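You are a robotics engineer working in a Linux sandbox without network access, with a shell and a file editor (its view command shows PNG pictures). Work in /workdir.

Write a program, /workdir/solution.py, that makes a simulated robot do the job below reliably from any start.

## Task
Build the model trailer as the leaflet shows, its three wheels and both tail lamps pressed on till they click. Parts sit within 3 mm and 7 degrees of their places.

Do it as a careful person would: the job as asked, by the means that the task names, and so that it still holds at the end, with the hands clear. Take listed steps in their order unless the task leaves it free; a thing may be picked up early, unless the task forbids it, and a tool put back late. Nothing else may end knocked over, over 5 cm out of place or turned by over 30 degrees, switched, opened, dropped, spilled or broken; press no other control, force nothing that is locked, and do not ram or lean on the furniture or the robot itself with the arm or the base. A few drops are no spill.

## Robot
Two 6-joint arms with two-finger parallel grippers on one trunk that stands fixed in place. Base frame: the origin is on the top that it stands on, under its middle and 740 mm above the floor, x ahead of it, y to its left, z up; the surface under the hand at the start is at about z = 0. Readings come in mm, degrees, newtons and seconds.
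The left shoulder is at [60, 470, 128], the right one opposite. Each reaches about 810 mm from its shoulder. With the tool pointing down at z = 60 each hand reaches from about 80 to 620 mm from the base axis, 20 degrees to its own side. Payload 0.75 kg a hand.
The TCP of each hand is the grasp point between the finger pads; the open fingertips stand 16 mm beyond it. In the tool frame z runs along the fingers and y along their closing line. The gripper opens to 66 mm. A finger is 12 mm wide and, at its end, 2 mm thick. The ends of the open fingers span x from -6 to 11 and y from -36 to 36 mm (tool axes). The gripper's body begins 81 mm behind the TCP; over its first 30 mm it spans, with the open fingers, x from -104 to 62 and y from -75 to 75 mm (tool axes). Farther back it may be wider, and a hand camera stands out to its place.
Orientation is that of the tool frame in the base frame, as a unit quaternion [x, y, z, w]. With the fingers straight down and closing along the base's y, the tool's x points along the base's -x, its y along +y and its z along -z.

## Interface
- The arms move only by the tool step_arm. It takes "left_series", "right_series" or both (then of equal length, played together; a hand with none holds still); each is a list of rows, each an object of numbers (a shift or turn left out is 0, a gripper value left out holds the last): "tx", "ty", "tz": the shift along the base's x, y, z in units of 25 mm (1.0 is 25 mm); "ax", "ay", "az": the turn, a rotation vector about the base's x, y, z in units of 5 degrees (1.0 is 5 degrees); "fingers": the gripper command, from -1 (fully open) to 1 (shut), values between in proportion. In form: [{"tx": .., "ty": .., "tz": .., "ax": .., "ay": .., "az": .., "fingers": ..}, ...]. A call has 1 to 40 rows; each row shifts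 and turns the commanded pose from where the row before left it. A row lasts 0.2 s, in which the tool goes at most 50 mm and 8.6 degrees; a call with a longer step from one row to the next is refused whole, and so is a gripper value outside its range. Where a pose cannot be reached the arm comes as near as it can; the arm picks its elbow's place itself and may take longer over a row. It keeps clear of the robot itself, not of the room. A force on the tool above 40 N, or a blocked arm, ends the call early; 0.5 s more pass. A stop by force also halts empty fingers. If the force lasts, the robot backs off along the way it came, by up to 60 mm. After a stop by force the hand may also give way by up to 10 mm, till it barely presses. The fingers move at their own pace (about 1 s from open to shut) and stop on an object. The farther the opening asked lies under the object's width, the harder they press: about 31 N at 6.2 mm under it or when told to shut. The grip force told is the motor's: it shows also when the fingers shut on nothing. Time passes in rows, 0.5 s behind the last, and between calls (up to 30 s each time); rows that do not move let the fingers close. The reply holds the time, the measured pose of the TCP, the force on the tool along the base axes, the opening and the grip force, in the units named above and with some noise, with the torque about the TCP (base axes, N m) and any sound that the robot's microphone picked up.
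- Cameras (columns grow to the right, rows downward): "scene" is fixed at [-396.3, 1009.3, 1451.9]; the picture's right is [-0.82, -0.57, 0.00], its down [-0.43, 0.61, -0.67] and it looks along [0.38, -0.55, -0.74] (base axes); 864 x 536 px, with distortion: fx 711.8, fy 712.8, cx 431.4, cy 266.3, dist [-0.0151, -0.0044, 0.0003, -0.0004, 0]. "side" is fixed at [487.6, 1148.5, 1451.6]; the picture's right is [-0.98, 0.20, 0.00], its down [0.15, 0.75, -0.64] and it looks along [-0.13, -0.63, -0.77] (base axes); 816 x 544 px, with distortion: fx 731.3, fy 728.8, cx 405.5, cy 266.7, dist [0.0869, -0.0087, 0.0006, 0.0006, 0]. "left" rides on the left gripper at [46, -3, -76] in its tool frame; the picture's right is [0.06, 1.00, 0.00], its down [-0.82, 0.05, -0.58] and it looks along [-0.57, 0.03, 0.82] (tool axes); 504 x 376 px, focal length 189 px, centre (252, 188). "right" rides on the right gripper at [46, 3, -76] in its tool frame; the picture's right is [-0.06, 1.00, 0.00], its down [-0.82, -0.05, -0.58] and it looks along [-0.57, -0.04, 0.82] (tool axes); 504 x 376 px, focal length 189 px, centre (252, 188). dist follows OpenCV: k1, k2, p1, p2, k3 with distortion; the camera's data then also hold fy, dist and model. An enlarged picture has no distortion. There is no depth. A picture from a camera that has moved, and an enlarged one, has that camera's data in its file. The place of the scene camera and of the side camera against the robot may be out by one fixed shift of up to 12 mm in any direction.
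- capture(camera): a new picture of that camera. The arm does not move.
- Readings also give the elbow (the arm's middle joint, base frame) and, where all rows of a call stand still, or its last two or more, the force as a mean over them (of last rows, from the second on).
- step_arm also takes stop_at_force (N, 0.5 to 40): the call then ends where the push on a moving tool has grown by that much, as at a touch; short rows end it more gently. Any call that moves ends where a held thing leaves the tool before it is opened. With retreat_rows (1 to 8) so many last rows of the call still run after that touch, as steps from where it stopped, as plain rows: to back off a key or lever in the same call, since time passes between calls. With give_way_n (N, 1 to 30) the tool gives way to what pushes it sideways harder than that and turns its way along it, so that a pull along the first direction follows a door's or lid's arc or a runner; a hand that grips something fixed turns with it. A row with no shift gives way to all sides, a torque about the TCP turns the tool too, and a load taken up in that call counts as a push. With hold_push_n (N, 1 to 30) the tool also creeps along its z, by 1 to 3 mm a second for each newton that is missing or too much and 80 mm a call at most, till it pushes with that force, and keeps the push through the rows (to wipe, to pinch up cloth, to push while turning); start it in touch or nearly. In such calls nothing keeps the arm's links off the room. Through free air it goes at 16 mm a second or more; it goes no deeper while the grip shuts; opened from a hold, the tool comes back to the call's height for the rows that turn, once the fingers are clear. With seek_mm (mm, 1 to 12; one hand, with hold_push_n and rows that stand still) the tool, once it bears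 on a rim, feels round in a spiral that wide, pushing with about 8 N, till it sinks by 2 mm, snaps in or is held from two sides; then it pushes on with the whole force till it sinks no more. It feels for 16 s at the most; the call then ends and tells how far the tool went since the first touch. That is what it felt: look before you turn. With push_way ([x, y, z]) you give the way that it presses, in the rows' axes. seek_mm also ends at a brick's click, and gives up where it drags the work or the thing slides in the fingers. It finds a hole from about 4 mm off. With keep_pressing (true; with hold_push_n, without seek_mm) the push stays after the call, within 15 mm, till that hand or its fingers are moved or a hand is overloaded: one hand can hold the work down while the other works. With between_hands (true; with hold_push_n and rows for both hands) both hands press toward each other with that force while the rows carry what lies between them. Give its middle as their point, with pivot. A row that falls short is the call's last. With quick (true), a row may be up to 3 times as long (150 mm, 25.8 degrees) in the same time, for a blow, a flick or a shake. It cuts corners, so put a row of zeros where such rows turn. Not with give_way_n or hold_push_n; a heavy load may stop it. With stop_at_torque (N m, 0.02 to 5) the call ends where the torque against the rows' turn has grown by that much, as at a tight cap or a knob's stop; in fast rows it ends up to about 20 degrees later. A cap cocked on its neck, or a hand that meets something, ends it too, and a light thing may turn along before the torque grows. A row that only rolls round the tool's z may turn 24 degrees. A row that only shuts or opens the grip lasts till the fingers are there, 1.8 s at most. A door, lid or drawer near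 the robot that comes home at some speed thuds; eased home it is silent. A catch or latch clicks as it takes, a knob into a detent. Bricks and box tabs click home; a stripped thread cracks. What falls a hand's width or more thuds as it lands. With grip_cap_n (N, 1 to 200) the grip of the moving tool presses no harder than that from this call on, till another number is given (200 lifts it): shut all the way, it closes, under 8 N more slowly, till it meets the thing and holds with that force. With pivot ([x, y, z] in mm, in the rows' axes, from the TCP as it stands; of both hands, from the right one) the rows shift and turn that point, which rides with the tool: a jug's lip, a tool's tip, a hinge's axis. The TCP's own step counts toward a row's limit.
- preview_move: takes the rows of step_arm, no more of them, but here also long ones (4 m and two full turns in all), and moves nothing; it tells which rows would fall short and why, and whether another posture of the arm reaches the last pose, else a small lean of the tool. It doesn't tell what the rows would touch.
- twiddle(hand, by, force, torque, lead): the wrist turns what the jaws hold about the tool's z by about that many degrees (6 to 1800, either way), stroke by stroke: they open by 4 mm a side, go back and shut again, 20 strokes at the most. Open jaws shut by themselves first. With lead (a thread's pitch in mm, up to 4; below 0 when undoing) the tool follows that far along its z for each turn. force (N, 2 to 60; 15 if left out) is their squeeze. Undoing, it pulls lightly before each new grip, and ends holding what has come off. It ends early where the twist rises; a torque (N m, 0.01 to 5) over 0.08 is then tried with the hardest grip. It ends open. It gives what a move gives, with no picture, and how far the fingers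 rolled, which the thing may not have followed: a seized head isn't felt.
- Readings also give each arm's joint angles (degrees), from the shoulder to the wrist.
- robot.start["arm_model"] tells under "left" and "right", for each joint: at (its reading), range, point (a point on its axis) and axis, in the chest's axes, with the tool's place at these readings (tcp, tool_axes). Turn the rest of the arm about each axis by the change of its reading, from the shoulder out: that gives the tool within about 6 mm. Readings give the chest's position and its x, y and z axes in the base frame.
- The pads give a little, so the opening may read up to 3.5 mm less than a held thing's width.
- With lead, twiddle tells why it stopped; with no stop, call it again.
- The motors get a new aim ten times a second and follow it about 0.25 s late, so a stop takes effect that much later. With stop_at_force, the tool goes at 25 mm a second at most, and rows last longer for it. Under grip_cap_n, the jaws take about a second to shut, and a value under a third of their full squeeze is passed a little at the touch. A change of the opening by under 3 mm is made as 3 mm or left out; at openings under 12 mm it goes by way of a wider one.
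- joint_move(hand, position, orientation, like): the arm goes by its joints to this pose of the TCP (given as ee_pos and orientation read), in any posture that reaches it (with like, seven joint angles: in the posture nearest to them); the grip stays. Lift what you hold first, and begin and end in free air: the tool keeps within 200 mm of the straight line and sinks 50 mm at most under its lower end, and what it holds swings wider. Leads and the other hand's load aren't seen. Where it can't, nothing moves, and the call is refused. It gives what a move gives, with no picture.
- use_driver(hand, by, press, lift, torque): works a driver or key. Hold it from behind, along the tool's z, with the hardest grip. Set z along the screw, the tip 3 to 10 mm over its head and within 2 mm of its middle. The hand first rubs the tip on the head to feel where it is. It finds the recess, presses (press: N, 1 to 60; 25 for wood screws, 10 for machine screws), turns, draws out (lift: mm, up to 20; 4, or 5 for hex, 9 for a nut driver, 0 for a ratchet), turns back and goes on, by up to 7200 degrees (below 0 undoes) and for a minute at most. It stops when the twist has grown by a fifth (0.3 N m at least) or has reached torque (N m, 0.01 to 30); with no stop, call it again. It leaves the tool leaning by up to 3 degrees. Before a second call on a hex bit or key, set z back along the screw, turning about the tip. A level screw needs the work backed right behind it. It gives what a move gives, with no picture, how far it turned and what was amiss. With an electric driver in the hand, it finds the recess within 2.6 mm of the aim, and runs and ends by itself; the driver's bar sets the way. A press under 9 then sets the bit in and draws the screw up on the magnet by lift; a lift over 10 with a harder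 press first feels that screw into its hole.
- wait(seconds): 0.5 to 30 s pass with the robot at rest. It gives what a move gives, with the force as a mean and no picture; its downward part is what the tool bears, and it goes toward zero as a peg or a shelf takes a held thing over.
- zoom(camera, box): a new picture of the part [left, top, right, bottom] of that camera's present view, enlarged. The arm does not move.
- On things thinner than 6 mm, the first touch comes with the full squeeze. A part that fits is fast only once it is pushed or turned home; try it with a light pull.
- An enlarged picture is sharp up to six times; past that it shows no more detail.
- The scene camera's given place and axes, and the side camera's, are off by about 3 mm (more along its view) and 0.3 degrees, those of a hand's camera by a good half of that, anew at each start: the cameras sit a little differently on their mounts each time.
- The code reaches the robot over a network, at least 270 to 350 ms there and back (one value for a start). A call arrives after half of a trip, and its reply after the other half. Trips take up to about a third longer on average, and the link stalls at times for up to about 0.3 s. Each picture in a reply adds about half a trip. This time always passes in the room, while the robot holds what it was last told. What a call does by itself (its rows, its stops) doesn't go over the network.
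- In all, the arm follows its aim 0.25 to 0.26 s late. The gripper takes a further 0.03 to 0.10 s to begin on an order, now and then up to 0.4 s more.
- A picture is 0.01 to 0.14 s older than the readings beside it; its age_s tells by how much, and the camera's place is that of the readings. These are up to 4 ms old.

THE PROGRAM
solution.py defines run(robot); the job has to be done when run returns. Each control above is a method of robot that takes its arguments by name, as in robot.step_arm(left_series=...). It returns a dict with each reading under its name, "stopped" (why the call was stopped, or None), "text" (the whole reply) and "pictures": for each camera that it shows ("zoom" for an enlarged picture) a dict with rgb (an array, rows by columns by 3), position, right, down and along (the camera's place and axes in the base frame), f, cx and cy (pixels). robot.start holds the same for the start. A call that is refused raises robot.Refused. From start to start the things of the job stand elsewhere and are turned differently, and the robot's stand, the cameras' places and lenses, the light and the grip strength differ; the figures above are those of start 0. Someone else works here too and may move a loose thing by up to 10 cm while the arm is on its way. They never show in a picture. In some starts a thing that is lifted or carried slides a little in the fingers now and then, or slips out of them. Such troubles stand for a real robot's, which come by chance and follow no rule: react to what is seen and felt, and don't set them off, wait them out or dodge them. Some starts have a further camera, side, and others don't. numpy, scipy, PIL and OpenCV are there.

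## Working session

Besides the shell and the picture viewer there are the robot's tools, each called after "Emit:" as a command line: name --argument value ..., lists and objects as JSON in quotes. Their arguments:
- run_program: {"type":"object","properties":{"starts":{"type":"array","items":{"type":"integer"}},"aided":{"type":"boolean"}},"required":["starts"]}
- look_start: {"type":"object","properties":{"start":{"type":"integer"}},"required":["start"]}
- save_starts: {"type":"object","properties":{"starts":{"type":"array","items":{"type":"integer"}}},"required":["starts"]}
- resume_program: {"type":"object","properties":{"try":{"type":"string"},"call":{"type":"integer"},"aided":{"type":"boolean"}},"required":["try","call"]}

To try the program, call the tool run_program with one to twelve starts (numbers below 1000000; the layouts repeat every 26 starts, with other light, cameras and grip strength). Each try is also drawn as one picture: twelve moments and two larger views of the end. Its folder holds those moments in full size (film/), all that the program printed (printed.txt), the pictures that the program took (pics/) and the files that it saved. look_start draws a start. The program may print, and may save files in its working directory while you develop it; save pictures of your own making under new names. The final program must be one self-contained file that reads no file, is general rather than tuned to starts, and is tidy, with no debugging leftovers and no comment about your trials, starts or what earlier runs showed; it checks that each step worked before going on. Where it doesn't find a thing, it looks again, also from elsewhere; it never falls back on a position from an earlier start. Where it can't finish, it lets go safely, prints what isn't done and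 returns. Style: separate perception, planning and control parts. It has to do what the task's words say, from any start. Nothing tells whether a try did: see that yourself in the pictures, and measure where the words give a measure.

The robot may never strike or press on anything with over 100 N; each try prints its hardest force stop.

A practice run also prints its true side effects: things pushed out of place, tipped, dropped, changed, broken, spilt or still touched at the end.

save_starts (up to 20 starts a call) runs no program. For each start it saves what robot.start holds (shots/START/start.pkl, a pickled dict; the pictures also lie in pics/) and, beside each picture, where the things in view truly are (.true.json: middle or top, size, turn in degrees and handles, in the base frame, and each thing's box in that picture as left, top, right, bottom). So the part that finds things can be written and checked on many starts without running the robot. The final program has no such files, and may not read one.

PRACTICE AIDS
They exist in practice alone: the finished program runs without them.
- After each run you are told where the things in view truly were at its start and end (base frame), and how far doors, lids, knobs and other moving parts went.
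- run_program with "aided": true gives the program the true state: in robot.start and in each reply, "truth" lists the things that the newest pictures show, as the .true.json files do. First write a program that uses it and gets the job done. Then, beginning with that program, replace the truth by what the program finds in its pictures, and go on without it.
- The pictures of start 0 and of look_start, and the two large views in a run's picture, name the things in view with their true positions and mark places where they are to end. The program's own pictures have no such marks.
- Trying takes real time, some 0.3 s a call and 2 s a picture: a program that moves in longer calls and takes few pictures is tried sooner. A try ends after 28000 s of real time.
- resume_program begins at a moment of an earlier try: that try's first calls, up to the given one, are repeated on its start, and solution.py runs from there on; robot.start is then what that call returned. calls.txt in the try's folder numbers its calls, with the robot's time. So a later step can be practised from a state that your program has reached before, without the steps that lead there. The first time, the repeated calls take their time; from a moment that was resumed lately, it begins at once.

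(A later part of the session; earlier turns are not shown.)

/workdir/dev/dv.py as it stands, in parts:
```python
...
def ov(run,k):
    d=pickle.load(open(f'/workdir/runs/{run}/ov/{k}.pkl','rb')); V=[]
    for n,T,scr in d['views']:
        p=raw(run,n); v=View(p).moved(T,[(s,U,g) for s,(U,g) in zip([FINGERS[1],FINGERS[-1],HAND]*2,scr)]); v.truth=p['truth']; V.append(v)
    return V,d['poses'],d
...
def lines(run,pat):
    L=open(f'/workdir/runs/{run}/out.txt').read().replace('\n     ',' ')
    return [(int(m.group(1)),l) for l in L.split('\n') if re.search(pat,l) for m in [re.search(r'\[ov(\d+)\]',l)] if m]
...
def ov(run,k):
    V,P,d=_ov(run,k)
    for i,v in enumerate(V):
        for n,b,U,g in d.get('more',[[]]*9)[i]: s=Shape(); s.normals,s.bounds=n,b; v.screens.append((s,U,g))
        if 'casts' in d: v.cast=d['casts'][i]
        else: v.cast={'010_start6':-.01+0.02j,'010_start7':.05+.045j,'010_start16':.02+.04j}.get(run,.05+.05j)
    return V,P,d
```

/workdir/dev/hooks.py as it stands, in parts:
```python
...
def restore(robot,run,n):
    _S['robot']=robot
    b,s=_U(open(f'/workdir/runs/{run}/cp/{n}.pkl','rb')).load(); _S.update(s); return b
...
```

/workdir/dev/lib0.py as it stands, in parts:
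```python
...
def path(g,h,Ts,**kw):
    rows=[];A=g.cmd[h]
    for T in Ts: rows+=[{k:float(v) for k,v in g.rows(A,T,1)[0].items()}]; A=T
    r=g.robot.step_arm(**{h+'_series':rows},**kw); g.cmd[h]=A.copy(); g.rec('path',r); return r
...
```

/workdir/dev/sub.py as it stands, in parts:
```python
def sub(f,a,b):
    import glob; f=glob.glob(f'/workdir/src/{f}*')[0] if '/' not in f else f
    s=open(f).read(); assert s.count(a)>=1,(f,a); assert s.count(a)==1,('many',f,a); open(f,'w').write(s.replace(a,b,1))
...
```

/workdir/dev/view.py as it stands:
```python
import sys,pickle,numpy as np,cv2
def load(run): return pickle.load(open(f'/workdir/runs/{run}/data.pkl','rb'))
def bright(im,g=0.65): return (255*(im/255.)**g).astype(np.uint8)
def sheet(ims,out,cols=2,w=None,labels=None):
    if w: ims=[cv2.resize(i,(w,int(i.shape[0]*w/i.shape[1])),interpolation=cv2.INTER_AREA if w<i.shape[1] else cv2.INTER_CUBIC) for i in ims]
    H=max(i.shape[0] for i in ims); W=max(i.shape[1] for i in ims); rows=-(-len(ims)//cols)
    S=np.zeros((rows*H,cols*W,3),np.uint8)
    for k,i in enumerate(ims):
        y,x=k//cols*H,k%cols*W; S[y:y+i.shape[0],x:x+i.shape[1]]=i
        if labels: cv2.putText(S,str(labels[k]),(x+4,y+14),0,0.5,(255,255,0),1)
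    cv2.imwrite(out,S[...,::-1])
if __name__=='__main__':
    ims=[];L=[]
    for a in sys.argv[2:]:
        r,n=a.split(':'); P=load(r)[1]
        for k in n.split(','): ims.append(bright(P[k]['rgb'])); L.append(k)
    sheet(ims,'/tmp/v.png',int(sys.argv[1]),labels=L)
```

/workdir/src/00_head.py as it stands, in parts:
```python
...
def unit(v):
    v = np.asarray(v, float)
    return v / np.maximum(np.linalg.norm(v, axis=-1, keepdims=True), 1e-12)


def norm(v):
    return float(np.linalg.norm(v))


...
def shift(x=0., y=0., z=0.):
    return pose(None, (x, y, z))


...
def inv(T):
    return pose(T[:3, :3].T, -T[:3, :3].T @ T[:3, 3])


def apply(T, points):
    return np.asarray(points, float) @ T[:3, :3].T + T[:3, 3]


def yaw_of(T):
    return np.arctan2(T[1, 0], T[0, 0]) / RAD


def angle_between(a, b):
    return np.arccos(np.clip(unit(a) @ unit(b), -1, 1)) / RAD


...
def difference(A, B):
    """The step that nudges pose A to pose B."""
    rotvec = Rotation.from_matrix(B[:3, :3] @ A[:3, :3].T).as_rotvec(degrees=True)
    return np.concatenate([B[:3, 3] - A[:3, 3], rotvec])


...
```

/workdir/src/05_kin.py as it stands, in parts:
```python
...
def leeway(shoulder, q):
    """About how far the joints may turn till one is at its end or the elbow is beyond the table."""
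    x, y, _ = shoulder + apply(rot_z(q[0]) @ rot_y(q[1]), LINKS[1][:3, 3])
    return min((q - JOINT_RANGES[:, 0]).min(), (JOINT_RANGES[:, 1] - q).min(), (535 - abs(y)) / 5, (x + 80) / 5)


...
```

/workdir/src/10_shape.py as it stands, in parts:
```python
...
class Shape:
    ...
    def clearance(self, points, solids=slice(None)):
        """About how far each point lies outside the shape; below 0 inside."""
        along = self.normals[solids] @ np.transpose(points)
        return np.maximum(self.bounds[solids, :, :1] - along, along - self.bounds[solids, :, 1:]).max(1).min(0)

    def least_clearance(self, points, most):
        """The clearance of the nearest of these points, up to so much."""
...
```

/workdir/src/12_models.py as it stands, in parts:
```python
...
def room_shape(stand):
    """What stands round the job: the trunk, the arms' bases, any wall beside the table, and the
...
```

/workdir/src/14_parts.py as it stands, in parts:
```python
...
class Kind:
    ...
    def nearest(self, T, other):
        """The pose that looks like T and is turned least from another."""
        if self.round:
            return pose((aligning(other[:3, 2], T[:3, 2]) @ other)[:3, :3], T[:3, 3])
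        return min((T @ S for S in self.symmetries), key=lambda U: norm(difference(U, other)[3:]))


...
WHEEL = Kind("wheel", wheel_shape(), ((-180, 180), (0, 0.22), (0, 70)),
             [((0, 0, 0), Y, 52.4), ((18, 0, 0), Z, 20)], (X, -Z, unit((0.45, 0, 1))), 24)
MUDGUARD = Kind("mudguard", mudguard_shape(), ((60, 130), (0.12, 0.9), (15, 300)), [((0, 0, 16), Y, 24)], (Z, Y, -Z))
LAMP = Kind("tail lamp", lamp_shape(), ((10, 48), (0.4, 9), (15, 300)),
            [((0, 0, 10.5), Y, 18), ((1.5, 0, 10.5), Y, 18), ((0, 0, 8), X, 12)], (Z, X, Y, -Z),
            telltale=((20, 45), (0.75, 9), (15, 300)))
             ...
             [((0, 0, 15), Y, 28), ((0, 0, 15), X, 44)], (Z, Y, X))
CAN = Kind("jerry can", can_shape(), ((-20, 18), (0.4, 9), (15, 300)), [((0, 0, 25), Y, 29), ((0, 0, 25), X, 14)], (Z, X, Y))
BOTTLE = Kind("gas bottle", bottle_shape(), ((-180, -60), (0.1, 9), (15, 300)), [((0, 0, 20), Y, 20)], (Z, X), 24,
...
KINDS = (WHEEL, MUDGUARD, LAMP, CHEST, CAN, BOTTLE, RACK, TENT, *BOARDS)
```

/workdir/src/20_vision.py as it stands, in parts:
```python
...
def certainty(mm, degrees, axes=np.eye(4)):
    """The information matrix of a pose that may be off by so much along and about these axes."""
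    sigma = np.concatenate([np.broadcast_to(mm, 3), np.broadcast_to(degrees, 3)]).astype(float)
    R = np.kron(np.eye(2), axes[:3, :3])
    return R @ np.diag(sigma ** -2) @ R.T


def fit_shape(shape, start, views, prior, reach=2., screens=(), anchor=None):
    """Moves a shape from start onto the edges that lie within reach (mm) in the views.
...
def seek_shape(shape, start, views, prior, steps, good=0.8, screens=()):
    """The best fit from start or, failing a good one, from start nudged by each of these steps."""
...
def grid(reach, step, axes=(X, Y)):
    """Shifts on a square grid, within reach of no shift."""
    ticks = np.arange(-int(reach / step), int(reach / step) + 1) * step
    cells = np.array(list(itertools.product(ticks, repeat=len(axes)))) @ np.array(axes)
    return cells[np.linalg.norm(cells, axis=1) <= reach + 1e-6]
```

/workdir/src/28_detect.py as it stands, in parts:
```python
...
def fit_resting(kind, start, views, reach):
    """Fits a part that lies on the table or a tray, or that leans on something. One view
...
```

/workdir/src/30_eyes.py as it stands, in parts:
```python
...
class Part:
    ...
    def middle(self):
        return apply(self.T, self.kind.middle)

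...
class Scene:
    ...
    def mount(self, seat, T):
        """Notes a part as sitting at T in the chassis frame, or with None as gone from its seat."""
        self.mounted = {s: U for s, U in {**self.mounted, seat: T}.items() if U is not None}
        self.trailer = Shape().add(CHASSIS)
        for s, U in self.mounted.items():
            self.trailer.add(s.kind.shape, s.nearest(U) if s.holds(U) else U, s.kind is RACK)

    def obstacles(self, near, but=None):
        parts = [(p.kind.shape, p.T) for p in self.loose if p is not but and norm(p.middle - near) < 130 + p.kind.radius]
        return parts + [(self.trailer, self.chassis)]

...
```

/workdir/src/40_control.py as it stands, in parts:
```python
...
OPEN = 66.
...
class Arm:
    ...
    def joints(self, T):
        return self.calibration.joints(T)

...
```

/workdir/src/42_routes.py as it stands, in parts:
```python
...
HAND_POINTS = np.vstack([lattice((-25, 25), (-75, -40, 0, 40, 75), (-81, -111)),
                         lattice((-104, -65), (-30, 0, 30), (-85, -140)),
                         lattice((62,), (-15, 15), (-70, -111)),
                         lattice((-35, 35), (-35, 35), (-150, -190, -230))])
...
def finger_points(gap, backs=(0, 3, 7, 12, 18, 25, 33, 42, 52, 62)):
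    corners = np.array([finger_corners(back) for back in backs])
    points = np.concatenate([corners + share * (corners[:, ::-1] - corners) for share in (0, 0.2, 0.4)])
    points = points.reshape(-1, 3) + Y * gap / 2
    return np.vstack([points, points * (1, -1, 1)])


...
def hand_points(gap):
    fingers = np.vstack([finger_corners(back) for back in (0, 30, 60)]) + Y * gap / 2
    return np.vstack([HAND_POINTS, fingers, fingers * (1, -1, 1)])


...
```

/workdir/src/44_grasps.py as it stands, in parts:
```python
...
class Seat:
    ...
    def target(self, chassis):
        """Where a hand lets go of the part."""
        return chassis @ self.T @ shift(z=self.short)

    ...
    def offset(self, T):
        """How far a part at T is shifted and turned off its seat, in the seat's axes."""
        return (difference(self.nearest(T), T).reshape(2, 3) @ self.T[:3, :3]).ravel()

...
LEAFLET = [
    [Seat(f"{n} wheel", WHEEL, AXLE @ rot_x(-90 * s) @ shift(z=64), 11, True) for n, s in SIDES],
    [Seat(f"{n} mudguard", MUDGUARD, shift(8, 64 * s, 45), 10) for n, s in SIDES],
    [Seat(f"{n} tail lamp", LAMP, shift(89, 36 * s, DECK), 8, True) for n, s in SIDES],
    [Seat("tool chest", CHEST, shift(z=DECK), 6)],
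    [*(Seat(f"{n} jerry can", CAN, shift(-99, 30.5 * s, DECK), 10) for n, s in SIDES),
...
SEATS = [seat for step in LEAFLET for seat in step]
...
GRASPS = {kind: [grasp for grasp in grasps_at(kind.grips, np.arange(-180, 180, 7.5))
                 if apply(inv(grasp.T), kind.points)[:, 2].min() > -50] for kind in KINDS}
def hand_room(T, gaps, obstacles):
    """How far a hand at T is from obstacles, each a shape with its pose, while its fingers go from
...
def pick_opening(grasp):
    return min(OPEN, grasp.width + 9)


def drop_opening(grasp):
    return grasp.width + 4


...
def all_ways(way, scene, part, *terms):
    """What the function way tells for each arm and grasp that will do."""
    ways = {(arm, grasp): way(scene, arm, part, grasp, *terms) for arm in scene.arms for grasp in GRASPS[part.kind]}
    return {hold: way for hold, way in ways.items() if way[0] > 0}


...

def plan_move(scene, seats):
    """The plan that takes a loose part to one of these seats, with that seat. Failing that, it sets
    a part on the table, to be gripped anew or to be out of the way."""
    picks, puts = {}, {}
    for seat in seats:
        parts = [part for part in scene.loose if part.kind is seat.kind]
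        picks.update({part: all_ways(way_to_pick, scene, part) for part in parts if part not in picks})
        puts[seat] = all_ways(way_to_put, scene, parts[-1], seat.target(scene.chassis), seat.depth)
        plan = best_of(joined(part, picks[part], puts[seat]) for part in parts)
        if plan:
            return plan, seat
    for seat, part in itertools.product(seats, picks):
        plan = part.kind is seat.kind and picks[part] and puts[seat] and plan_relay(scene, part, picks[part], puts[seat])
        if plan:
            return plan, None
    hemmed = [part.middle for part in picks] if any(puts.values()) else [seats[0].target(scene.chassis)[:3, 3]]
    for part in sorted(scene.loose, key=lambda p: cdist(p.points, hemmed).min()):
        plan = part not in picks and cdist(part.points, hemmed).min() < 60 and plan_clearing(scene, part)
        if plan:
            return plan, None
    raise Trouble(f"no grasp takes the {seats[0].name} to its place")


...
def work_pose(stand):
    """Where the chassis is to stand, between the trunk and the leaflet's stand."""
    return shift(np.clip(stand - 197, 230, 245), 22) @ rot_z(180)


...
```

```bash
cd /workdir; cat dev/dv.py dev/sub.py dev/o.sh dev/show.py dev/truth.py; ls runs/019_start8/cp runs/019_start3/cp runs/019_start14/cp runs/019_start11/cp | tr '\n' ' '
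```

```text
import os
os.environ['OMP_NUM_THREADS']=os.environ['OPENBLAS_NUM_THREADS']='1'
import sys,glob,pickle,time,pickle as _pickle; sys.path.insert(0,'/workdir/dev')
for _f in sorted(glob.glob('/workdir/src/*.py')): exec(compile(open(_f).read(),_f,'exec'))
from view import load,bright,sheet
np.set_printoptions(precision=2,suppress=True,linewidth=200)
def draw(view,items,scale=1,screens=(),im=None):
    if im is None:
        im=bright(view.rgb).copy()
        if scale!=1: im=cv2.resize(im,None,fx=scale,fy=scale,interpolation=cv2.INTER_CUBIC)
    for shape,T in items:
        o=Outline(shape,T,view,[s for s in screens if s[0] is not shape])
        if len(o.places)==0: continue
        o.measure(T,4); e,t=o.match(T,1.0)
        for p,w in zip((o.origin+0.5)*scale-0.5,t):
            cv2.circle(im,(int(p[0]*16),int(p[1]*16)),16,(0,255,0) if w>0.5 else (255,0,0),-1,cv2.LINE_AA,4)
    return im
def readpose(r,h): return pose(Rotation.from_quat(r[h+'_orientation']).as_matrix(),r[h+'_ee_pos'])
def truth_chassis(truth):
    t=[t for t in truth if 'chassis' in t['name']][0]
    return shift(*t['centre'][:2])@rot_z(t['yaw'])@shift(57)
def bundle(build,g,free,obs,rounds=(2.,1.2,0.8,0.5,0.35,0.3,0.3),prior=certainty(20,5),psig=1.):
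    """obs: list of [T,views,screens]; refines parameters g[free] and the poses"""
    g=dict(g)
    for mm in rounds:
        S=build(g); D=[]
        for k in free:
            for e in(1e-3,-1e-3):
                S2=build({**g,k:g[k]+e})
                if S2.edges.shape==S.edges.shape: break
            D.append(((S2.edges[:,:3]-S.edges[:,:3])/e,(S2.edges[:,12]-S.edges[:,12])/e))
        DP=np.array([d[0] for d in D]); DR=np.array([d[1] for d in D])
        H=np.eye(len(free))/psig**2; b=np.zeros(len(free))
        for ob in obs:
            pr=ob[3] if len(ob)>3 else prior
            f=fit_shape(S,ob[0],ob[1],pr,0.6,ob[2],anchor=ob[4] if len(ob)>4 else None); T=ob[0]=f.T
            A=np.zeros((6+len(free),)*2); a=np.zeros(6+len(free)); A[:6,:6]=pr
            if len(ob)>4: a[:6]=pr@difference(T,ob[4])
            for o in f.outlines:
                sc=o.view.f/np.median((apply(T,o.places)-o.view.T[:3,3])@o.view.T[:3,2]); sp=max(0.7,mm*0.6*sc)
                o.measure(T,2.2*sp+1); e,t=o.match(T,sp); J=o.slopes(T); pl=J[:,:3]@T[:3,:3]
                Jp=((DP[:,o.rows]+DR[:,o.rows,None]*o.out)*pl).sum(2).T
                J=np.hstack([J,Jp]); W=J.T*(t*o.weights/(2*sp)**2); A+=W@J; a+=W@e
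            K=np.linalg.solve(A[:6,:6],np.c_[A[:6,6:],a[:6]])
            H+=A[6:,6:]-A[6:,:6]@K[:,:-1]; b+=a[6:]-A[6:,:6]@K[:,-1]
        d=np.linalg.solve(H,b)
        for k,x in zip(free,d): g[k]+=x
    sd=np.sqrt(np.diag(np.linalg.inv(H)))
    print(', '.join(f'{k}={g[k]:.2f}'+('?' if s>0.15 else '') for k,s in zip(free,sd)))
    return g
def log(run):
    L=[]
    with open(f'/workdir/runs/{run}/log.pkl','rb') as f:
        while True:
            try: L.append(pickle.load(f))
            except EOFError: return L
def raw(run,n):
    p=pickle.load(open(f'/workdir/runs/{run}/raw/{n}.pkl','rb')); p['rgb']=cv2.imdecode(p['rgb'],1); return p
def ov(run,k):
    d=pickle.load(open(f'/workdir/runs/{run}/ov/{k}.pkl','rb')); V=[]
    for n,T,scr in d['views']:
        p=raw(run,n); v=View(p).moved(T,[(s,U,g) for s,(U,g) in zip([FINGERS[1],FINGERS[-1],HAND]*2,scr)]); v.truth=p['truth']; V.append(v)
    return V,d['poses'],d
exec(open("/workdir/dev/hooks.py").read().split("def record")[1].split("\n",2)[2]); _S={}
def trace(*a,**k): pass
def record(*a): pass
SH={'left':np.array([60,470,128.]),'right':np.array([60,-470,128.])}
def moves(run):
    L=[]
    with open(f'/workdir/runs/{run}/moves.pkl','rb') as f:
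        while True:
            try: L.append(pickle.load(f))
            except EOFError: return L
import re
def lines(run,pat):
    L=open(f'/workdir/runs/{run}/out.txt').read().replace('\n     ',' ')
    return [(int(m.group(1)),l) for l in L.split('\n') if re.search(pat,l) for m in [re.search(r'\[ov(\d+)\]',l)] if m]
_ov=ov; _C={}
def ov(run,k):
    V,P,d=_ov(run,k)
    for i,v in enumerate(V):
        for n,b,U,g in d.get('more',[[]]*9)[i]: s=Shape(); s.normals,s.bounds=n,b; v.screens.append((s,U,g))
        if 'casts' in d: v.cast=d['casts'][i]
        else: v.cast={'010_start6':-.01+0.02j,'010_start7':.05+.045j,'010_start16':.02+.04j}.get(run,.05+.05j)
    return V,P,d
def sub(f,a,b):
    import glob; f=glob.glob(f'/workdir/src/{f}*')[0] if '/' not in f else f
    s=open(f).read(); assert s.count(a)>=1,(f,a); assert s.count(a)==1,('many',f,a); open(f,'w').write(s.replace(a,b,1))
def cut(f,a,b,new):
    import glob; f=glob.glob(f'/workdir/src/{f}*')[0] if '/' not in f else f
    s=open(f).read(); i=s.index(a); j=s.index(b,i+1) if b else len(s); open(f,'w').write(s[:i]+new+s[j:])
#!/bin/bash
# o.sh run start [grep pattern] [width]
grep -v "joints allow\|CHECKPOINT" /workdir/runs/$(printf %03d $1)_start$2*/out.txt | grep -E "${3:-.}" | sed -E 's/ +/ /g; s/\[ /[/g; s/ \]/]/g; s/([^0-9])0\./\1./g' | cut -c1-${4:-170}
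import sys,os,glob,cv2,numpy as np
sys.path.insert(0,'/workdir/dev'); from view import sheet
if os.path.exists('/tmp/v.png'): os.remove('/tmp/v.png')
ims=[];L=[]
for a in sys.argv[1:]:
    r,n=a.split(':'); a,b=r.split('_'); d=f'/workdir/runs/{int(a):03d}_start{b}'
    d=glob.glob(d)[0] if glob.glob(d) else glob.glob(f'/workdir/runs/{int(a):03d}_*')[0]
    for k in n.split(','):
        ks=range(int(k.split('-')[0]),int(k.split('-')[-1])+1)
        for k in ks:
            im=cv2.imread(f'{d}/ov/{k}.jpg')
            if im is None: continue
            for x in range(0,im.shape[1],504): ims.append(im[:,x:x+504,::-1]); L.append(f'{r}:{k}')
n=len(ims); cols=n if n<=3 else 2 if n==4 else 3 if n<=9 else 4
sheet(ims,'/tmp/v.png',cols,w=None if cols<4 else 420,labels=L)
import json,glob
def truth(n):
    T={}
    for f in glob.glob(f'/workdir/shots/{n}/pics/*.true.json')+glob.glob(f'/workdir/shots/{n}/*.true.json'):
        j=json.load(open(f))
        for t in (j if isinstance(j,list) else j.get('things',[])): T[t['name'],tuple(t['centre'])]=t
    return list(T.values())
runs/019_start11/cp: 1079.pkl 1364.pkl 216.pkl 246.pkl 344.pkl 495.pkl 550.pkl 697.pkl 728.pkl 89.pkl 939.pkl 996.pkl  runs/019_start14/cp: 1072.pkl 117.pkl 1414.pkl 1528.pkl 1583.pkl 1638.pkl 244.pkl 274.pkl 367.pkl 716.pkl 786.pkl 954.pkl  runs/019_start3/cp: 1099.pkl 1153.pkl 1217.pkl 138.pkl 269.pkl 299.pkl 414.pkl 529.pkl 581.pkl 670.pkl 819.pkl 992.pkl  runs/019_start8/cp: 1004.pkl 1024.pkl 1151.pkl 193.pkl 223.pkl 322.pkl 346.pkl 390.pkl 526.pkl 552.pkl 79.pkl 890.pkl 
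```

```bash
cd /workdir; cat > /tmp/e1.py <<'EOF'
import sys; sys.path.insert(0,'/workdir/dev')
from sub import *
sub('44','''        parts = [part for part in scene.loose if part.kind is seat.kind]
''','''        parts = [part for part in scene.loose if part.kind is seat.kind]
        parts = [part for part in parts if lies_on(scene, part, seat)] or parts
''')
sub('44','''def plan_move(scene, seats):''','''def lies_on(scene, part, seat):
    return seat.kind.shape.clearance(apply(inv(seat.target(scene.chassis)), np.vstack([part.points, part.middle]))).min() < 1


def plan_move(scene, seats):''')
sub('44','''    for seat in seats:
        parts = [part for part in scene.loose if part.kind''','''    for seat in sorted(seats, key=lambda s: not any(lies_on(scene, part, s) for part in scene.loose)):
        parts = [part for part in scene.loose if part.kind''')
sub('14','((1.5, 0, 10.5), Y, 18)','((1.5, 0, 10.5), Y, 18), ((2.8, 0, 10.5), Y, 18)')
EOF
python /tmp/e1.py; cat > /tmp/t1.py <<'EOF'
exec(open('/workdir/dev/dv.py').read())
def load_cp(run,n):
    s=restore(None,run,n)
    stand=-s.rig.room.bounds[-1,0,0] if 0 else s.rig.room.bounds[-1,0,0]/unit((1,0,-0.4))[0]
    s.rig.room=room_shape(stand); s.work_pose=work_pose(stand)
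    s.mount(SEATS[0],s.mounted.get(SEATS[0]))
    return s
def show(s,seats):
    t=time.time()
    try:
        plan,seat=plan_move(s,seats); T=plan.target@plan.grasp.T
        print(' ',plan.part.kind.name,plan.part.middle.round(),plan.part.T[2,:3],'->',seat and seat.name,plan.arm.name,'score %.1f'%plan.score,'pt',plan.grasp.point,'w',plan.grasp.width,'z',(inv(s.chassis)@T)[:3,2],'x',(inv(s.chassis)@T)[:3,0],plan.target[:3,3].round(),'room %.1f'%hand_room(T,(plan.grasp.width-1,drop_opening(plan.grasp)),s.obstacles(T[:3,3],plan.part)),'%.1fs'%(time.time()-t))
    except Trouble as e: print('  TROUBLE',e,'%.1fs'%(time.time()-t))
if __name__=='__main__':
  for run,n in (('019_start8',322),('019_start3',414),('019_start11',344),('019_start14',367)):
    s=load_cp(run,n); print(run,s.chassis[:2,3],yaw_of(s.chassis),s.work_pose[:2,3],[k.name for k in s.mounted],[(p.middle.round()) for p in s.loose if p.kind is LAMP])
    s.chassis=s.work_pose
    for seat in LEAFLET[2]: show(s,[seat])
  for run,n in (('019_start8',390),('019_start3',581)):
    s=load_cp(run,n); s.chassis=s.work_pose; print(run,[(p.middle.round(),p.T[2,:3]) for p in s.loose if p.kind is CAN])
    allc=[p for p in s.loose if p.kind is CAN]
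    for c in allc:
        s.loose=[p for p in s.loose if p.kind is not CAN]+[c]
        show(s,LEAFLET[4][:2])
EOF
python /tmp/t1.py
```

```text
019_start8 [224.56  20.01] 179.7475931922562 [245.  22.] ['left wheel', 'right wheel', 'left mudguard', 'right mudguard'] [array([ 183., -438.,   14.]), array([ 183., -484.,   22.])]
  tail lamp [ 183. -438.   14.] [0. 0. 1.] -> None right score 37.6 pt [0. 0. 8.] w 12 z [ 0.22 -0.13 -0.97] x [ 0.84 -0.48  0.26] [ 180. -130.    0.] room 10.0 22.5s
  tail lamp [ 183. -438.   14.] [0. 0. 1.] -> None right score 37.9 pt [0. 0. 8.] w 12 z [ 0.26 -0.   -0.97] x [ 0.97 -0.    0.26] [ 180. -130.    0.] room 10.0 15.4s
019_start3 [223.71  17.04] 179.90858786651728 [230.  22.] ['left wheel', 'right wheel', 'left mudguard', 'right mudguard'] [array([ 256., -488.,   14.]), array([ 194., -438.,    8.])]
  tail lamp [ 256. -488.   14.] [0. 0. 1.] -> left tail lamp right score 36.3 pt [ 2.8  0.  10.5] w 18 z [-0.26  0.   -0.97] x [ 0.97  0.   -0.26] [141.  58.  47.] room 3.2 0.8s
  tail lamp [ 256. -488.   14.] [0. 0. 1.] -> right tail lamp right score 36.2 pt [ 2.8  0.  10.5] w 18 z [-0.26  0.   -0.97] x [ 0.97  0.   -0.26] [141. -14.  47.] room 3.2 0.8s
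019_start11 [224.83  19.92] 179.33288145277766 [245.  22.] ['left wheel', 'right wheel', 'left mudguard', 'right mudguard'] [array([ 202., -490.,    8.]), array([ 270., -439.,   14.])]
  tail lamp [ 270. -439.   14.] [0. 0. 1.] -> left tail lamp right score 36.6 pt [ 2.8  0.  10.5] w 18 z [-0.26  0.   -0.97] x [ 0.97  0.   -0.26] [156.  58.  47.] room 3.2 0.9s
  tail lamp [ 270. -439.   14.] [0. 0. 1.] -> right tail lamp right score 36.5 pt [ 2.8  0.  10.5] w 18 z [-0.26  0.   -0.97] x [ 0.97  0.   -0.26] [156. -14.  47.] room 3.2 0.9s
019_start14 [225.13  19.98] 179.30704642313086 [236.  22.] ['left wheel', 'right wheel', 'left mudguard', 'right mudguard'] [array([ 175., -431.,   14.]), array([ 176., -380.,   14.])]
  tail lamp [ 176. -380.   14.] [-0. -0.  1.] -> None right score 35.9 pt [0. 0. 8.] w 12 z [ 0.38 -0.   -0.92] x [ 0.92 -0.    0.38] [ 180. -130.    0.] room 10.0 12.2s
  tail lamp [ 176. -380.   14.] [-0. -0.  1.] -> None right score 35.9 pt [0. 0. 8.] w 12 z [ 0.38 -0.   -0.92] x [ 0.92 -0.    0.38] [ 180. -130.    0.] room 10.0 12.3s
019_start8 [(array([ 121., -267.,    7.]), array([ 1., -0.,  0.])), (array([  97., -326.,   20.]), array([-0.,  0.,  1.]))]
  TROUBLE no grasp takes the left jerry can to its place 10.9s
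  jerry can [  97. -326.   20.] [-0.  0.  1.] -> left jerry can right score 35.2 pt [ 0.  0. 25.] w 14 z [-0.   -0.38 -0.92] x [ 0.   -0.92  0.38] [344.  52.  47.] room 2.9 0.3s
019_start3 [(array([ 195., -275.,    8.]), array([1.  , 0.01, 0.03])), (array([ 261., -282.,   26.]), array([-0.,  0.,  1.]))]
  gas bottle [ 189. -306.   25.] [-0.  0.  1.] -> None right score 39.1 pt [ 0.  0. 20.] w 20 z [ 0.07  0.11 -0.99] x [0.5  0.86 0.13] [ 260. -170.    0.] room 10.0 5.0s
  jerry can [ 261. -282.   26.] [-0.  0.  1.] -> left jerry can right score 36.7 pt [ 0.  0. 25.] w 14 z [-0.   -0.26 -0.97] x [ 0.    0.97 -0.26] [329.  52.  47.] room 2.6 0.3s
```

```bash
cd /workdir; cat > /tmp/t2.py <<'EOF'
__name__='x'; exec(open('/tmp/t1.py').read())
s=load_cp('019_start8',390); s.chassis=s.work_pose
print([(p.kind.name,p.middle.round()) for p in s.loose if p.middle[1]<0])
c=[p for p in s.loose if p.kind is CAN and p.middle[2]<10][0]; print(c.T)
s.loose=[p for p in s.loose if p.kind is not CAN]+[c]
arm=s.rig.right
print(len(all_ways(way_to_pick,s,c)))
for g in GRASPS[CAN]:
  for S in CAN.symmetries:
    T=c.T@S@g.T
    if T[2,2]<-0.6 and g.width==29 and S is CAN.symmetries[0]:
        gaps=(g.width,pick_opening(g)); poses=[T,T@shift(z=-40),shift(z=30)@T]
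        print(T[:3,2],T[:3,0],'%.1f %.1f %.1f %.1f %.1f'%(4*(apply(T,finger_points(gaps[1]))[:,2].min()),apply(T,HAND_POINTS)[:,2].min()-15,min(leeway(arm.shoulder,arm.joints(U)) for U in poses)/2,arm.rig.room.least_clearance(np.vstack([apply(U,hand_points(OPEN)) for U in poses]),25)/2-3,hand_room(T,gaps,s.obstacles(c.middle,c))))
EOF
python /tmp/t2.py
```

```text
[('tail lamp', array([ 183., -438.,   14.])), ('tail lamp', array([ 183., -484.,   22.])), ('jerry can', array([ 121., -267.,    7.])), ('jerry can', array([  97., -326.,   20.])), ('gas bottle', array([ 182., -385.,   25.])), ('roof rack', array([ 357., -380.,   21.])), ('tent case', array([ 248., -432.,   18.]))]
[[   0.     -0.52   -0.85  137.55]
 [   0.      0.85   -0.52 -257.08]
 [   1.     -0.      0.      7.22]
 [   0.      0.      0.      1.  ]]
20
[ 0.68  0.41 -0.61] [-0.52 -0.32 -0.79] 0.0 -5.3 -2.7 -15.8 10.0
[ 0.68  0.41 -0.61] [0.52 0.32 0.79] 0.4 -34.2 -2.6 -17.3 10.0
[ 0.6   0.37 -0.71] [-0.6  -0.37 -0.71] -0.3 7.8 -2.4 -11.0 10.0
[ 0.6   0.37 -0.71] [0.6  0.37 0.71] 0.0 -15.5 -2.5 -13.1 10.0
[ 0.52  0.32 -0.79] [-0.68 -0.41 -0.61] -0.0 20.6 -1.8 -6.2 10.0
[ 0.52  0.32 -0.79] [0.68 0.41 0.61] 0.2 3.3 -2.0 -7.5 10.0
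[ 0.43  0.26 -0.87] [-0.74 -0.45 -0.5 ] 0.7 32.9 -1.4 -4.1 10.0
[ 0.43  0.26 -0.87] [0.74 0.45 0.5 ] 0.9 21.9 -1.0 -5.4 10.0
[ 0.33  0.2  -0.92] [-0.79 -0.48 -0.38] 1.9 44.5 -2.2 -0.4 10.0
[ 0.33  0.2  -0.92] [0.79 0.48 0.38] 2.0 40.0 -2.1 -3.0 10.0
[ 0.22  0.13 -0.97] [-0.83 -0.5  -0.26] 3.5 55.2 -1.3 4.7 10.0
[ 0.22  0.13 -0.97] [0.83 0.5  0.26] 3.6 57.3 -1.6 -1.3 10.0
[ 0.11  0.07 -0.99] [-0.85 -0.52 -0.13] 5.6 64.8 0.6 9.5 10.0
[ 0.11  0.07 -0.99] [0.85 0.52 0.13] 5.7 73.5 0.1 1.2 10.0
[-0. -0. -1.] [-0.85 -0.52  0.  ] 8.1 73.2 3.1 9.5 10.0
[-0. -0. -1.] [ 0.85  0.52 -0.  ] 8.1 73.2 2.5 4.3 10.0
[-0.11 -0.07 -0.99] [-0.85 -0.52  0.13] 5.6 73.4 5.9 9.5 10.0
[-0.11 -0.07 -0.99] [ 0.85  0.52 -0.13] 5.6 64.8 5.2 8.2 10.0
[-0.22 -0.13 -0.97] [-0.82 -0.5   0.26] 3.6 57.2 8.6 9.5 10.0
[-0.22 -0.13 -0.97] [ 0.82  0.5  -0.26] 3.5 55.2 7.9 9.5 10.0
[-0.33 -0.2  -0.92] [-0.79 -0.48  0.38] 2.0 39.9 10.9 9.5 10.0
[-0.33 -0.2  -0.92] [ 0.79  0.48 -0.38] 1.9 44.5 7.9 9.5 10.0
[-0.43 -0.26 -0.87] [-0.74 -0.45  0.5 ] 0.9 21.8 13.2 9.5 10.0
[-0.43 -0.26 -0.87] [ 0.74  0.45 -0.5 ] 0.7 32.9 6.2 9.5 10.0
[-0.52 -0.32 -0.79] [-0.68 -0.41  0.61] 0.2 3.2 15.4 9.5 10.0
[-0.52 -0.32 -0.79] [ 0.68  0.41 -0.61] -0.0 20.5 4.9 9.5 10.0
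[-0.6  -0.37 -0.71] [-0.6  -0.37  0.71] 0.0 -15.6 17.4 9.5 10.0
[-0.6  -0.37 -0.71] [ 0.6   0.37 -0.71] -0.3 7.8 3.9 9.5 10.0
[-0.68 -0.41 -0.61] [-0.52 -0.32  0.79] 0.4 -34.3 15.7 9.5 10.0
[-0.68 -0.41 -0.61] [ 0.52  0.32 -0.79] 0.0 -5.3 3.1 9.5 10.0
```

```bash
cd /workdir; python - <<'EOF'
import sys; sys.path.insert(0,'/workdir/dev')
from sub import *
sub('14','''(15, 300)), [((0, 0, 25), Y, 29), ((0, 0, 25), X, 14)], (Z, X, Y))''','''(15, 300)),
           [((0, 0, 25), Y, 29), ((2, 0, 25), Y, 29), ((0, 0, 25), X, 14)], (Z, X, Y))''')
EOF
cat > /tmp/t3.py <<'EOF'
__name__='x'; exec(open('/tmp/t1.py').read())
def chainplan(s,seats,n=5):
    for _ in range(n):
        t=time.time()
        try: plan,seat=plan_move(s,seats)
        except Trouble as e: print('  TROUBLE',e); return
        print('  ',plan.part.kind.name,plan.part.middle.round(),plan.part.T[2,:3],'->',seat and seat.name,plan.arm.name,plan.grasp.point,plan.grasp.width,(plan.source@plan.grasp.T)[:3,2],(plan.target@plan.grasp.T)[:3,2],plan.target[:3,3].round(),plan.target[2,:3],'%.1fs'%(time.time()-t))
        if seat: return
        plan.part.T=plan.target
if __name__=='x' and len(sys.argv)>1:
  for run,n in (('019_start8',390),('019_start3',581)):
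    s=load_cp(run,n); s.chassis=s.work_pose
    c=[p for p in s.loose if p.kind is CAN and p.middle[2]<10][0]
    s.loose=[p for p in s.loose if p.kind is not CAN]+[c]; print(run)
    chainplan(s,LEAFLET[4][:2])
EOF
python /tmp/t3.py 1
cat > /tmp/t4.py <<'EOF'
exec(open('/workdir/dev/dv.py').read())
KN={k.name:k for k in KINDS}
# refits: single view, check flips
for run in ('019_start8','019_start3','019_start11','019_start14'):
    for k,l in lines(run,'refit (wheel|tail lamp)'):
        V,P,d=ov(run,k); kind=KN[d['a'][1]]
        t=time.time(); f=fit_resting(kind,P[0],V,6)
        tr=[x for x in V[0].truth or [] if 'wheel' in x['name'] and norm(np.array(x['centre'][:2])-P[0][:2,3])<30] if kind is WHEEL else []
        print(run[-2:],k,kind.name,d['a'][2],'%.2f'%f.support,P[0][2,2].round(1),f.T[2,2].round(1),round(angle_between(P[0][:3,2],f.T[:3,2])),difference(P[0],f.T)[:3],'%.1fs'%(time.time()-t))
EOF
python /tmp/t4.py | awk '{ if ($0 ~ /lamp/ || $8>20 || $5<0.7) print }' | head -70
```

```text
019_start8
   jerry can [ 121. -267.    7.] [ 1. -0.  0.] -> None right [ 2.  0. 25.] 29 [-0.11 -0.07 -0.99] [-0.11  0.07 -0.99] [ 277. -180.    7.] [1. 0. 0.] 8.1s
   jerry can [ 260. -170.    7.] [1. 0. 0.] -> None left [ 2.  0. 25.] 29 [ 0.61 -0.35 -0.71] [ 0.35 -0.61 -0.71] [130. 110.   0.] [0. 0. 1.] 8.5s
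   jerry can [130. 110.  20.] [0. 0. 1.] -> left jerry can left [ 2.  0. 25.] 29 [ 0.  0. -1.] [ 0.  0. -1.] [344.  52.  47.] [0. 0. 1.] 0.6s
019_start3
   gas bottle [ 189. -306.   25.] [-0.  0.  1.] -> None right [ 0.  0. 20.] 20 [-0.09 -0.1  -0.99] [-0.07 -0.11 -0.99] [ 260. -170.    0.] [0. 0. 1.] 5.3s
   jerry can [ 195. -275.    8.] [1.   0.01 0.03] -> None right [ 2.  0. 25.] 29 [-0.16 -0.02 -0.99] [-0.11 -0.07 -0.99] [ 197. -130.    7.] [1. 0. 0.] 7.3s
   jerry can [ 180. -140.    7.] [1. 0. 0.] -> None right [ 2.  0. 25.] 29 [ 0.53  0.3  -0.79] [ 0.79 -0.   -0.61] [ 180. -140.    0.] [0. 0. 1.] 7.3s
   jerry can [ 180. -140.   20.] [0. 0. 1.] -> left jerry can right [ 0.  0. 25.] 14 [ 0.    0.26 -0.97] [ 0.    0.26 -0.97] [329.  52.  47.] [0. 0. 1.] 0.5s
t3 138 tail lamp 0.94 0.97 1.0 1.0 0 [ 0.02 -0.04  0.09] 0.1s
t3 156 tail lamp 0.99 1.00 1.0 1.0 1 [0.1  0.07 1.09] 0.1s
11 56 wheel 0.02 0.01 0.0 0.0 1 [-0.34 -3.86 -0.  ] 0.1s
11 104 tail lamp 0.94 0.97 1.0 1.0 0 [ 0.01 -0.06  0.12] 0.1s
14 65 wheel 0.02 0.02 -0.0 0.0 3 [-0.2  -3.63  0.01] 0.1s
14 112 tail lamp 1.00 0.99 1.0 1.0 0 [ 0.02 -0.15  0.06] 0.1s
```

```bash
cd /workdir; python /tmp/t4.py | grep "^t8"; dev/o.sh 19 8 "ov13[0-4]\]"; cat > /tmp/t5.py <<'EOF'
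exec(open('/workdir/dev/dv.py').read())
SN={s.name:s for s in SEATS}
for run in ('019_start14','019_start3'):
  for k,l in lines(run,'inspect'):
    V,P,d=ov(run,k); seat=SN[d['a'][1]]; T=P[1]; shape=seat.kind.shape
    for v in V: v.doubt=0.3
    t=time.time()
    fit = fit_shape(shape, seat.nearest(T) @ shift(z=seat.offset(T)[2]), V, certainty((0.3, 0.3, 3), 0.3, seat.T), 2.5)
    free = seek_shape(shape, T, V, certainty(3, 3), np.pad(grid(5, 5, (X, Y, Z)), ((0, 0), (0, 3))), 0.74)
    print(run[-2:],k,seat.name,'%.2f %.1f | %.2f'%(fit.support,seat.offset(fit.T)[2],free.support),seat.offset(free.T).round(1),'%.1fs'%(time.time()-t))
EOF
python /tmp/t5.py | sed -E 's/ +/ /g'
```

```text
t8 50 wheel 1.07 1.06 0.0 0.0 0 [0.   0.   0.02] 0.1s
t8 58 wheel 1.11 1.11 0.0 0.0 0 [ 0.    0.   -0.06] 0.1s
t8 132 wheel 0.83 0.83 -0.0 -0.0 0 [-0. -0.  0.] 0.1s
t8 134 wheel 1.02 1.02 -0.0 -0.0 0 [-0. -0. -0.] 0.1s
#521 876s track left .89 554 [.04 -.49 .3 .07 -. -.03] [ov130]
#526 914s track left .90 560 [.11 .32 -.09 .09 -.02 .04] [ov131]
#530 930s refit wheel .83 [-1.29 -.36 .87 -.5 89.52 -155.06] [ov132]
#539 952s track left .91 558 [.02 -.27 -.08 .03 .04 -.02] [ov133]
#543 970s refit wheel 1.02 [1.75 .6 .35 .26 -39.69 174.47] [ov134]
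14 74 left wheel 0.76 4.6 | 1.05 [-0.3 -1.3 3.6 4.2 -0.5 -0. ] 0.1s
14 83 right wheel 1.06 3.4 | 1.06 [-0. 0.4 3.4 -0.6 -0. -0. ] 0.1s
14 93 left wheel 1.11 0.3 | 1.11 [-0.1 0. 0.3 0. 0. 0. ] 0.0s
14 94 right wheel 1.07 0.4 | 1.07 [-0. 0.1 0.4 -0.1 0. 0. ] 0.1s
14 103 left mudguard 0.82 -0.1 | 0.82 [ 0.5 -0.1 -0.1 0.3 -0. 0. ] 0.1s
14 111 right mudguard 0.81 -0.0 | 0.81 [ 0.2 -0.2 -0. 0.4 -0.1 -0.1] 0.1s
14 189 tool chest 0.90 0.1 | 0.90 [-0.3 -0.2 0.1 0.5 0.2 -0. ] 0.1s
14 202 left jerry can 1.03 -0.7 | 1.03 [-0.2 0.5 -0.7 0.1 0.4 0.1] 0.0s
14 211 right jerry can 1.01 -0.7 | 1.01 [-0.2 -0.4 -0.7 0.1 -0.2 0.3] 0.0s
14 220 gas bottle 1.08 0.2 | 1.08 [0. 0.1 0.2 0.2 0.1 0. ] 0.1s
14 240 spare wheel 1.09 0.4 | 1.09 [-0.1 -0. 0.4 -0. -0.1 0. ] 0.1s
14 251 left side board 0.73 0.2 | 0.78 [ 0.3 -2.6 0.3 -4.5 0. -0. ] 0.1s
14 316 front end board 0.90 0.0 | 0.91 [-0.3 -0.4 0.1 -0.2 -0.1 -0. ] 0.1s
14 326 rear end board 0.84 -0.1 | 0.82 [ 0.4 -0.3 -0.1 0.1 0.1 -0.1] 0.1s
t3 95 left wheel 1.05 3.3 | 1.08 [-0. -0.3 3.4 -1.1 -0.2 0. ] 0.0s
t3 104 right wheel 0.85 4.6 | 1.01 [-0.3 0.8 4.1 -2.5 -0.8 0. ] 0.1s
t3 114 left wheel 1.09 0.3 | 1.08 [-0.1 -0. 0.3 -0. 0. 0. ] 0.0s
t3 115 right wheel 1.05 0.4 | 1.05 [-0.1 0.1 0.4 -0. -0. 0. ] 0.0s
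t3 123 left mudguard 0.81 -0.1 | 0.81 [ 0.5 0.3 -0.1 0.4 -0.1 0.2] 0.1s
t3 137 right mudguard 0.81 -0.0 | 0.81 [ 0.2 -0.4 -0. 0.4 0. -0. ] 0.1s
t3 154 left tail lamp 0.01 1.7 | 0.03 [ 3. -2. 2. -0. -0. -0.] 0.2s
t3 175 left jerry can 1.05 -0.8 | 1.05 [-0.5 0.1 -0.7 0. 0.3 0.5] 0.0s
t3 197 spare wheel 1.10 0.5 | 1.11 [0. 0.1 0.5 0. 0.1 0. ] 0.1s
t3 202 spare wheel 1.07 0.4 | 1.07 [-0.1 -0. 0.4 -0. -0. 0. ] 0.1s
t3 208 spare wheel 1.09 0.4 | 1.08 [-0.1 -0. 0.4 -0. -0.1 0. ] 0.1s
t3 366 roof rack 1.03 0.2 | 1.03 [ 0.4 -0.4 0.2 -0.3 -0.1 0.1] 0.1s
```

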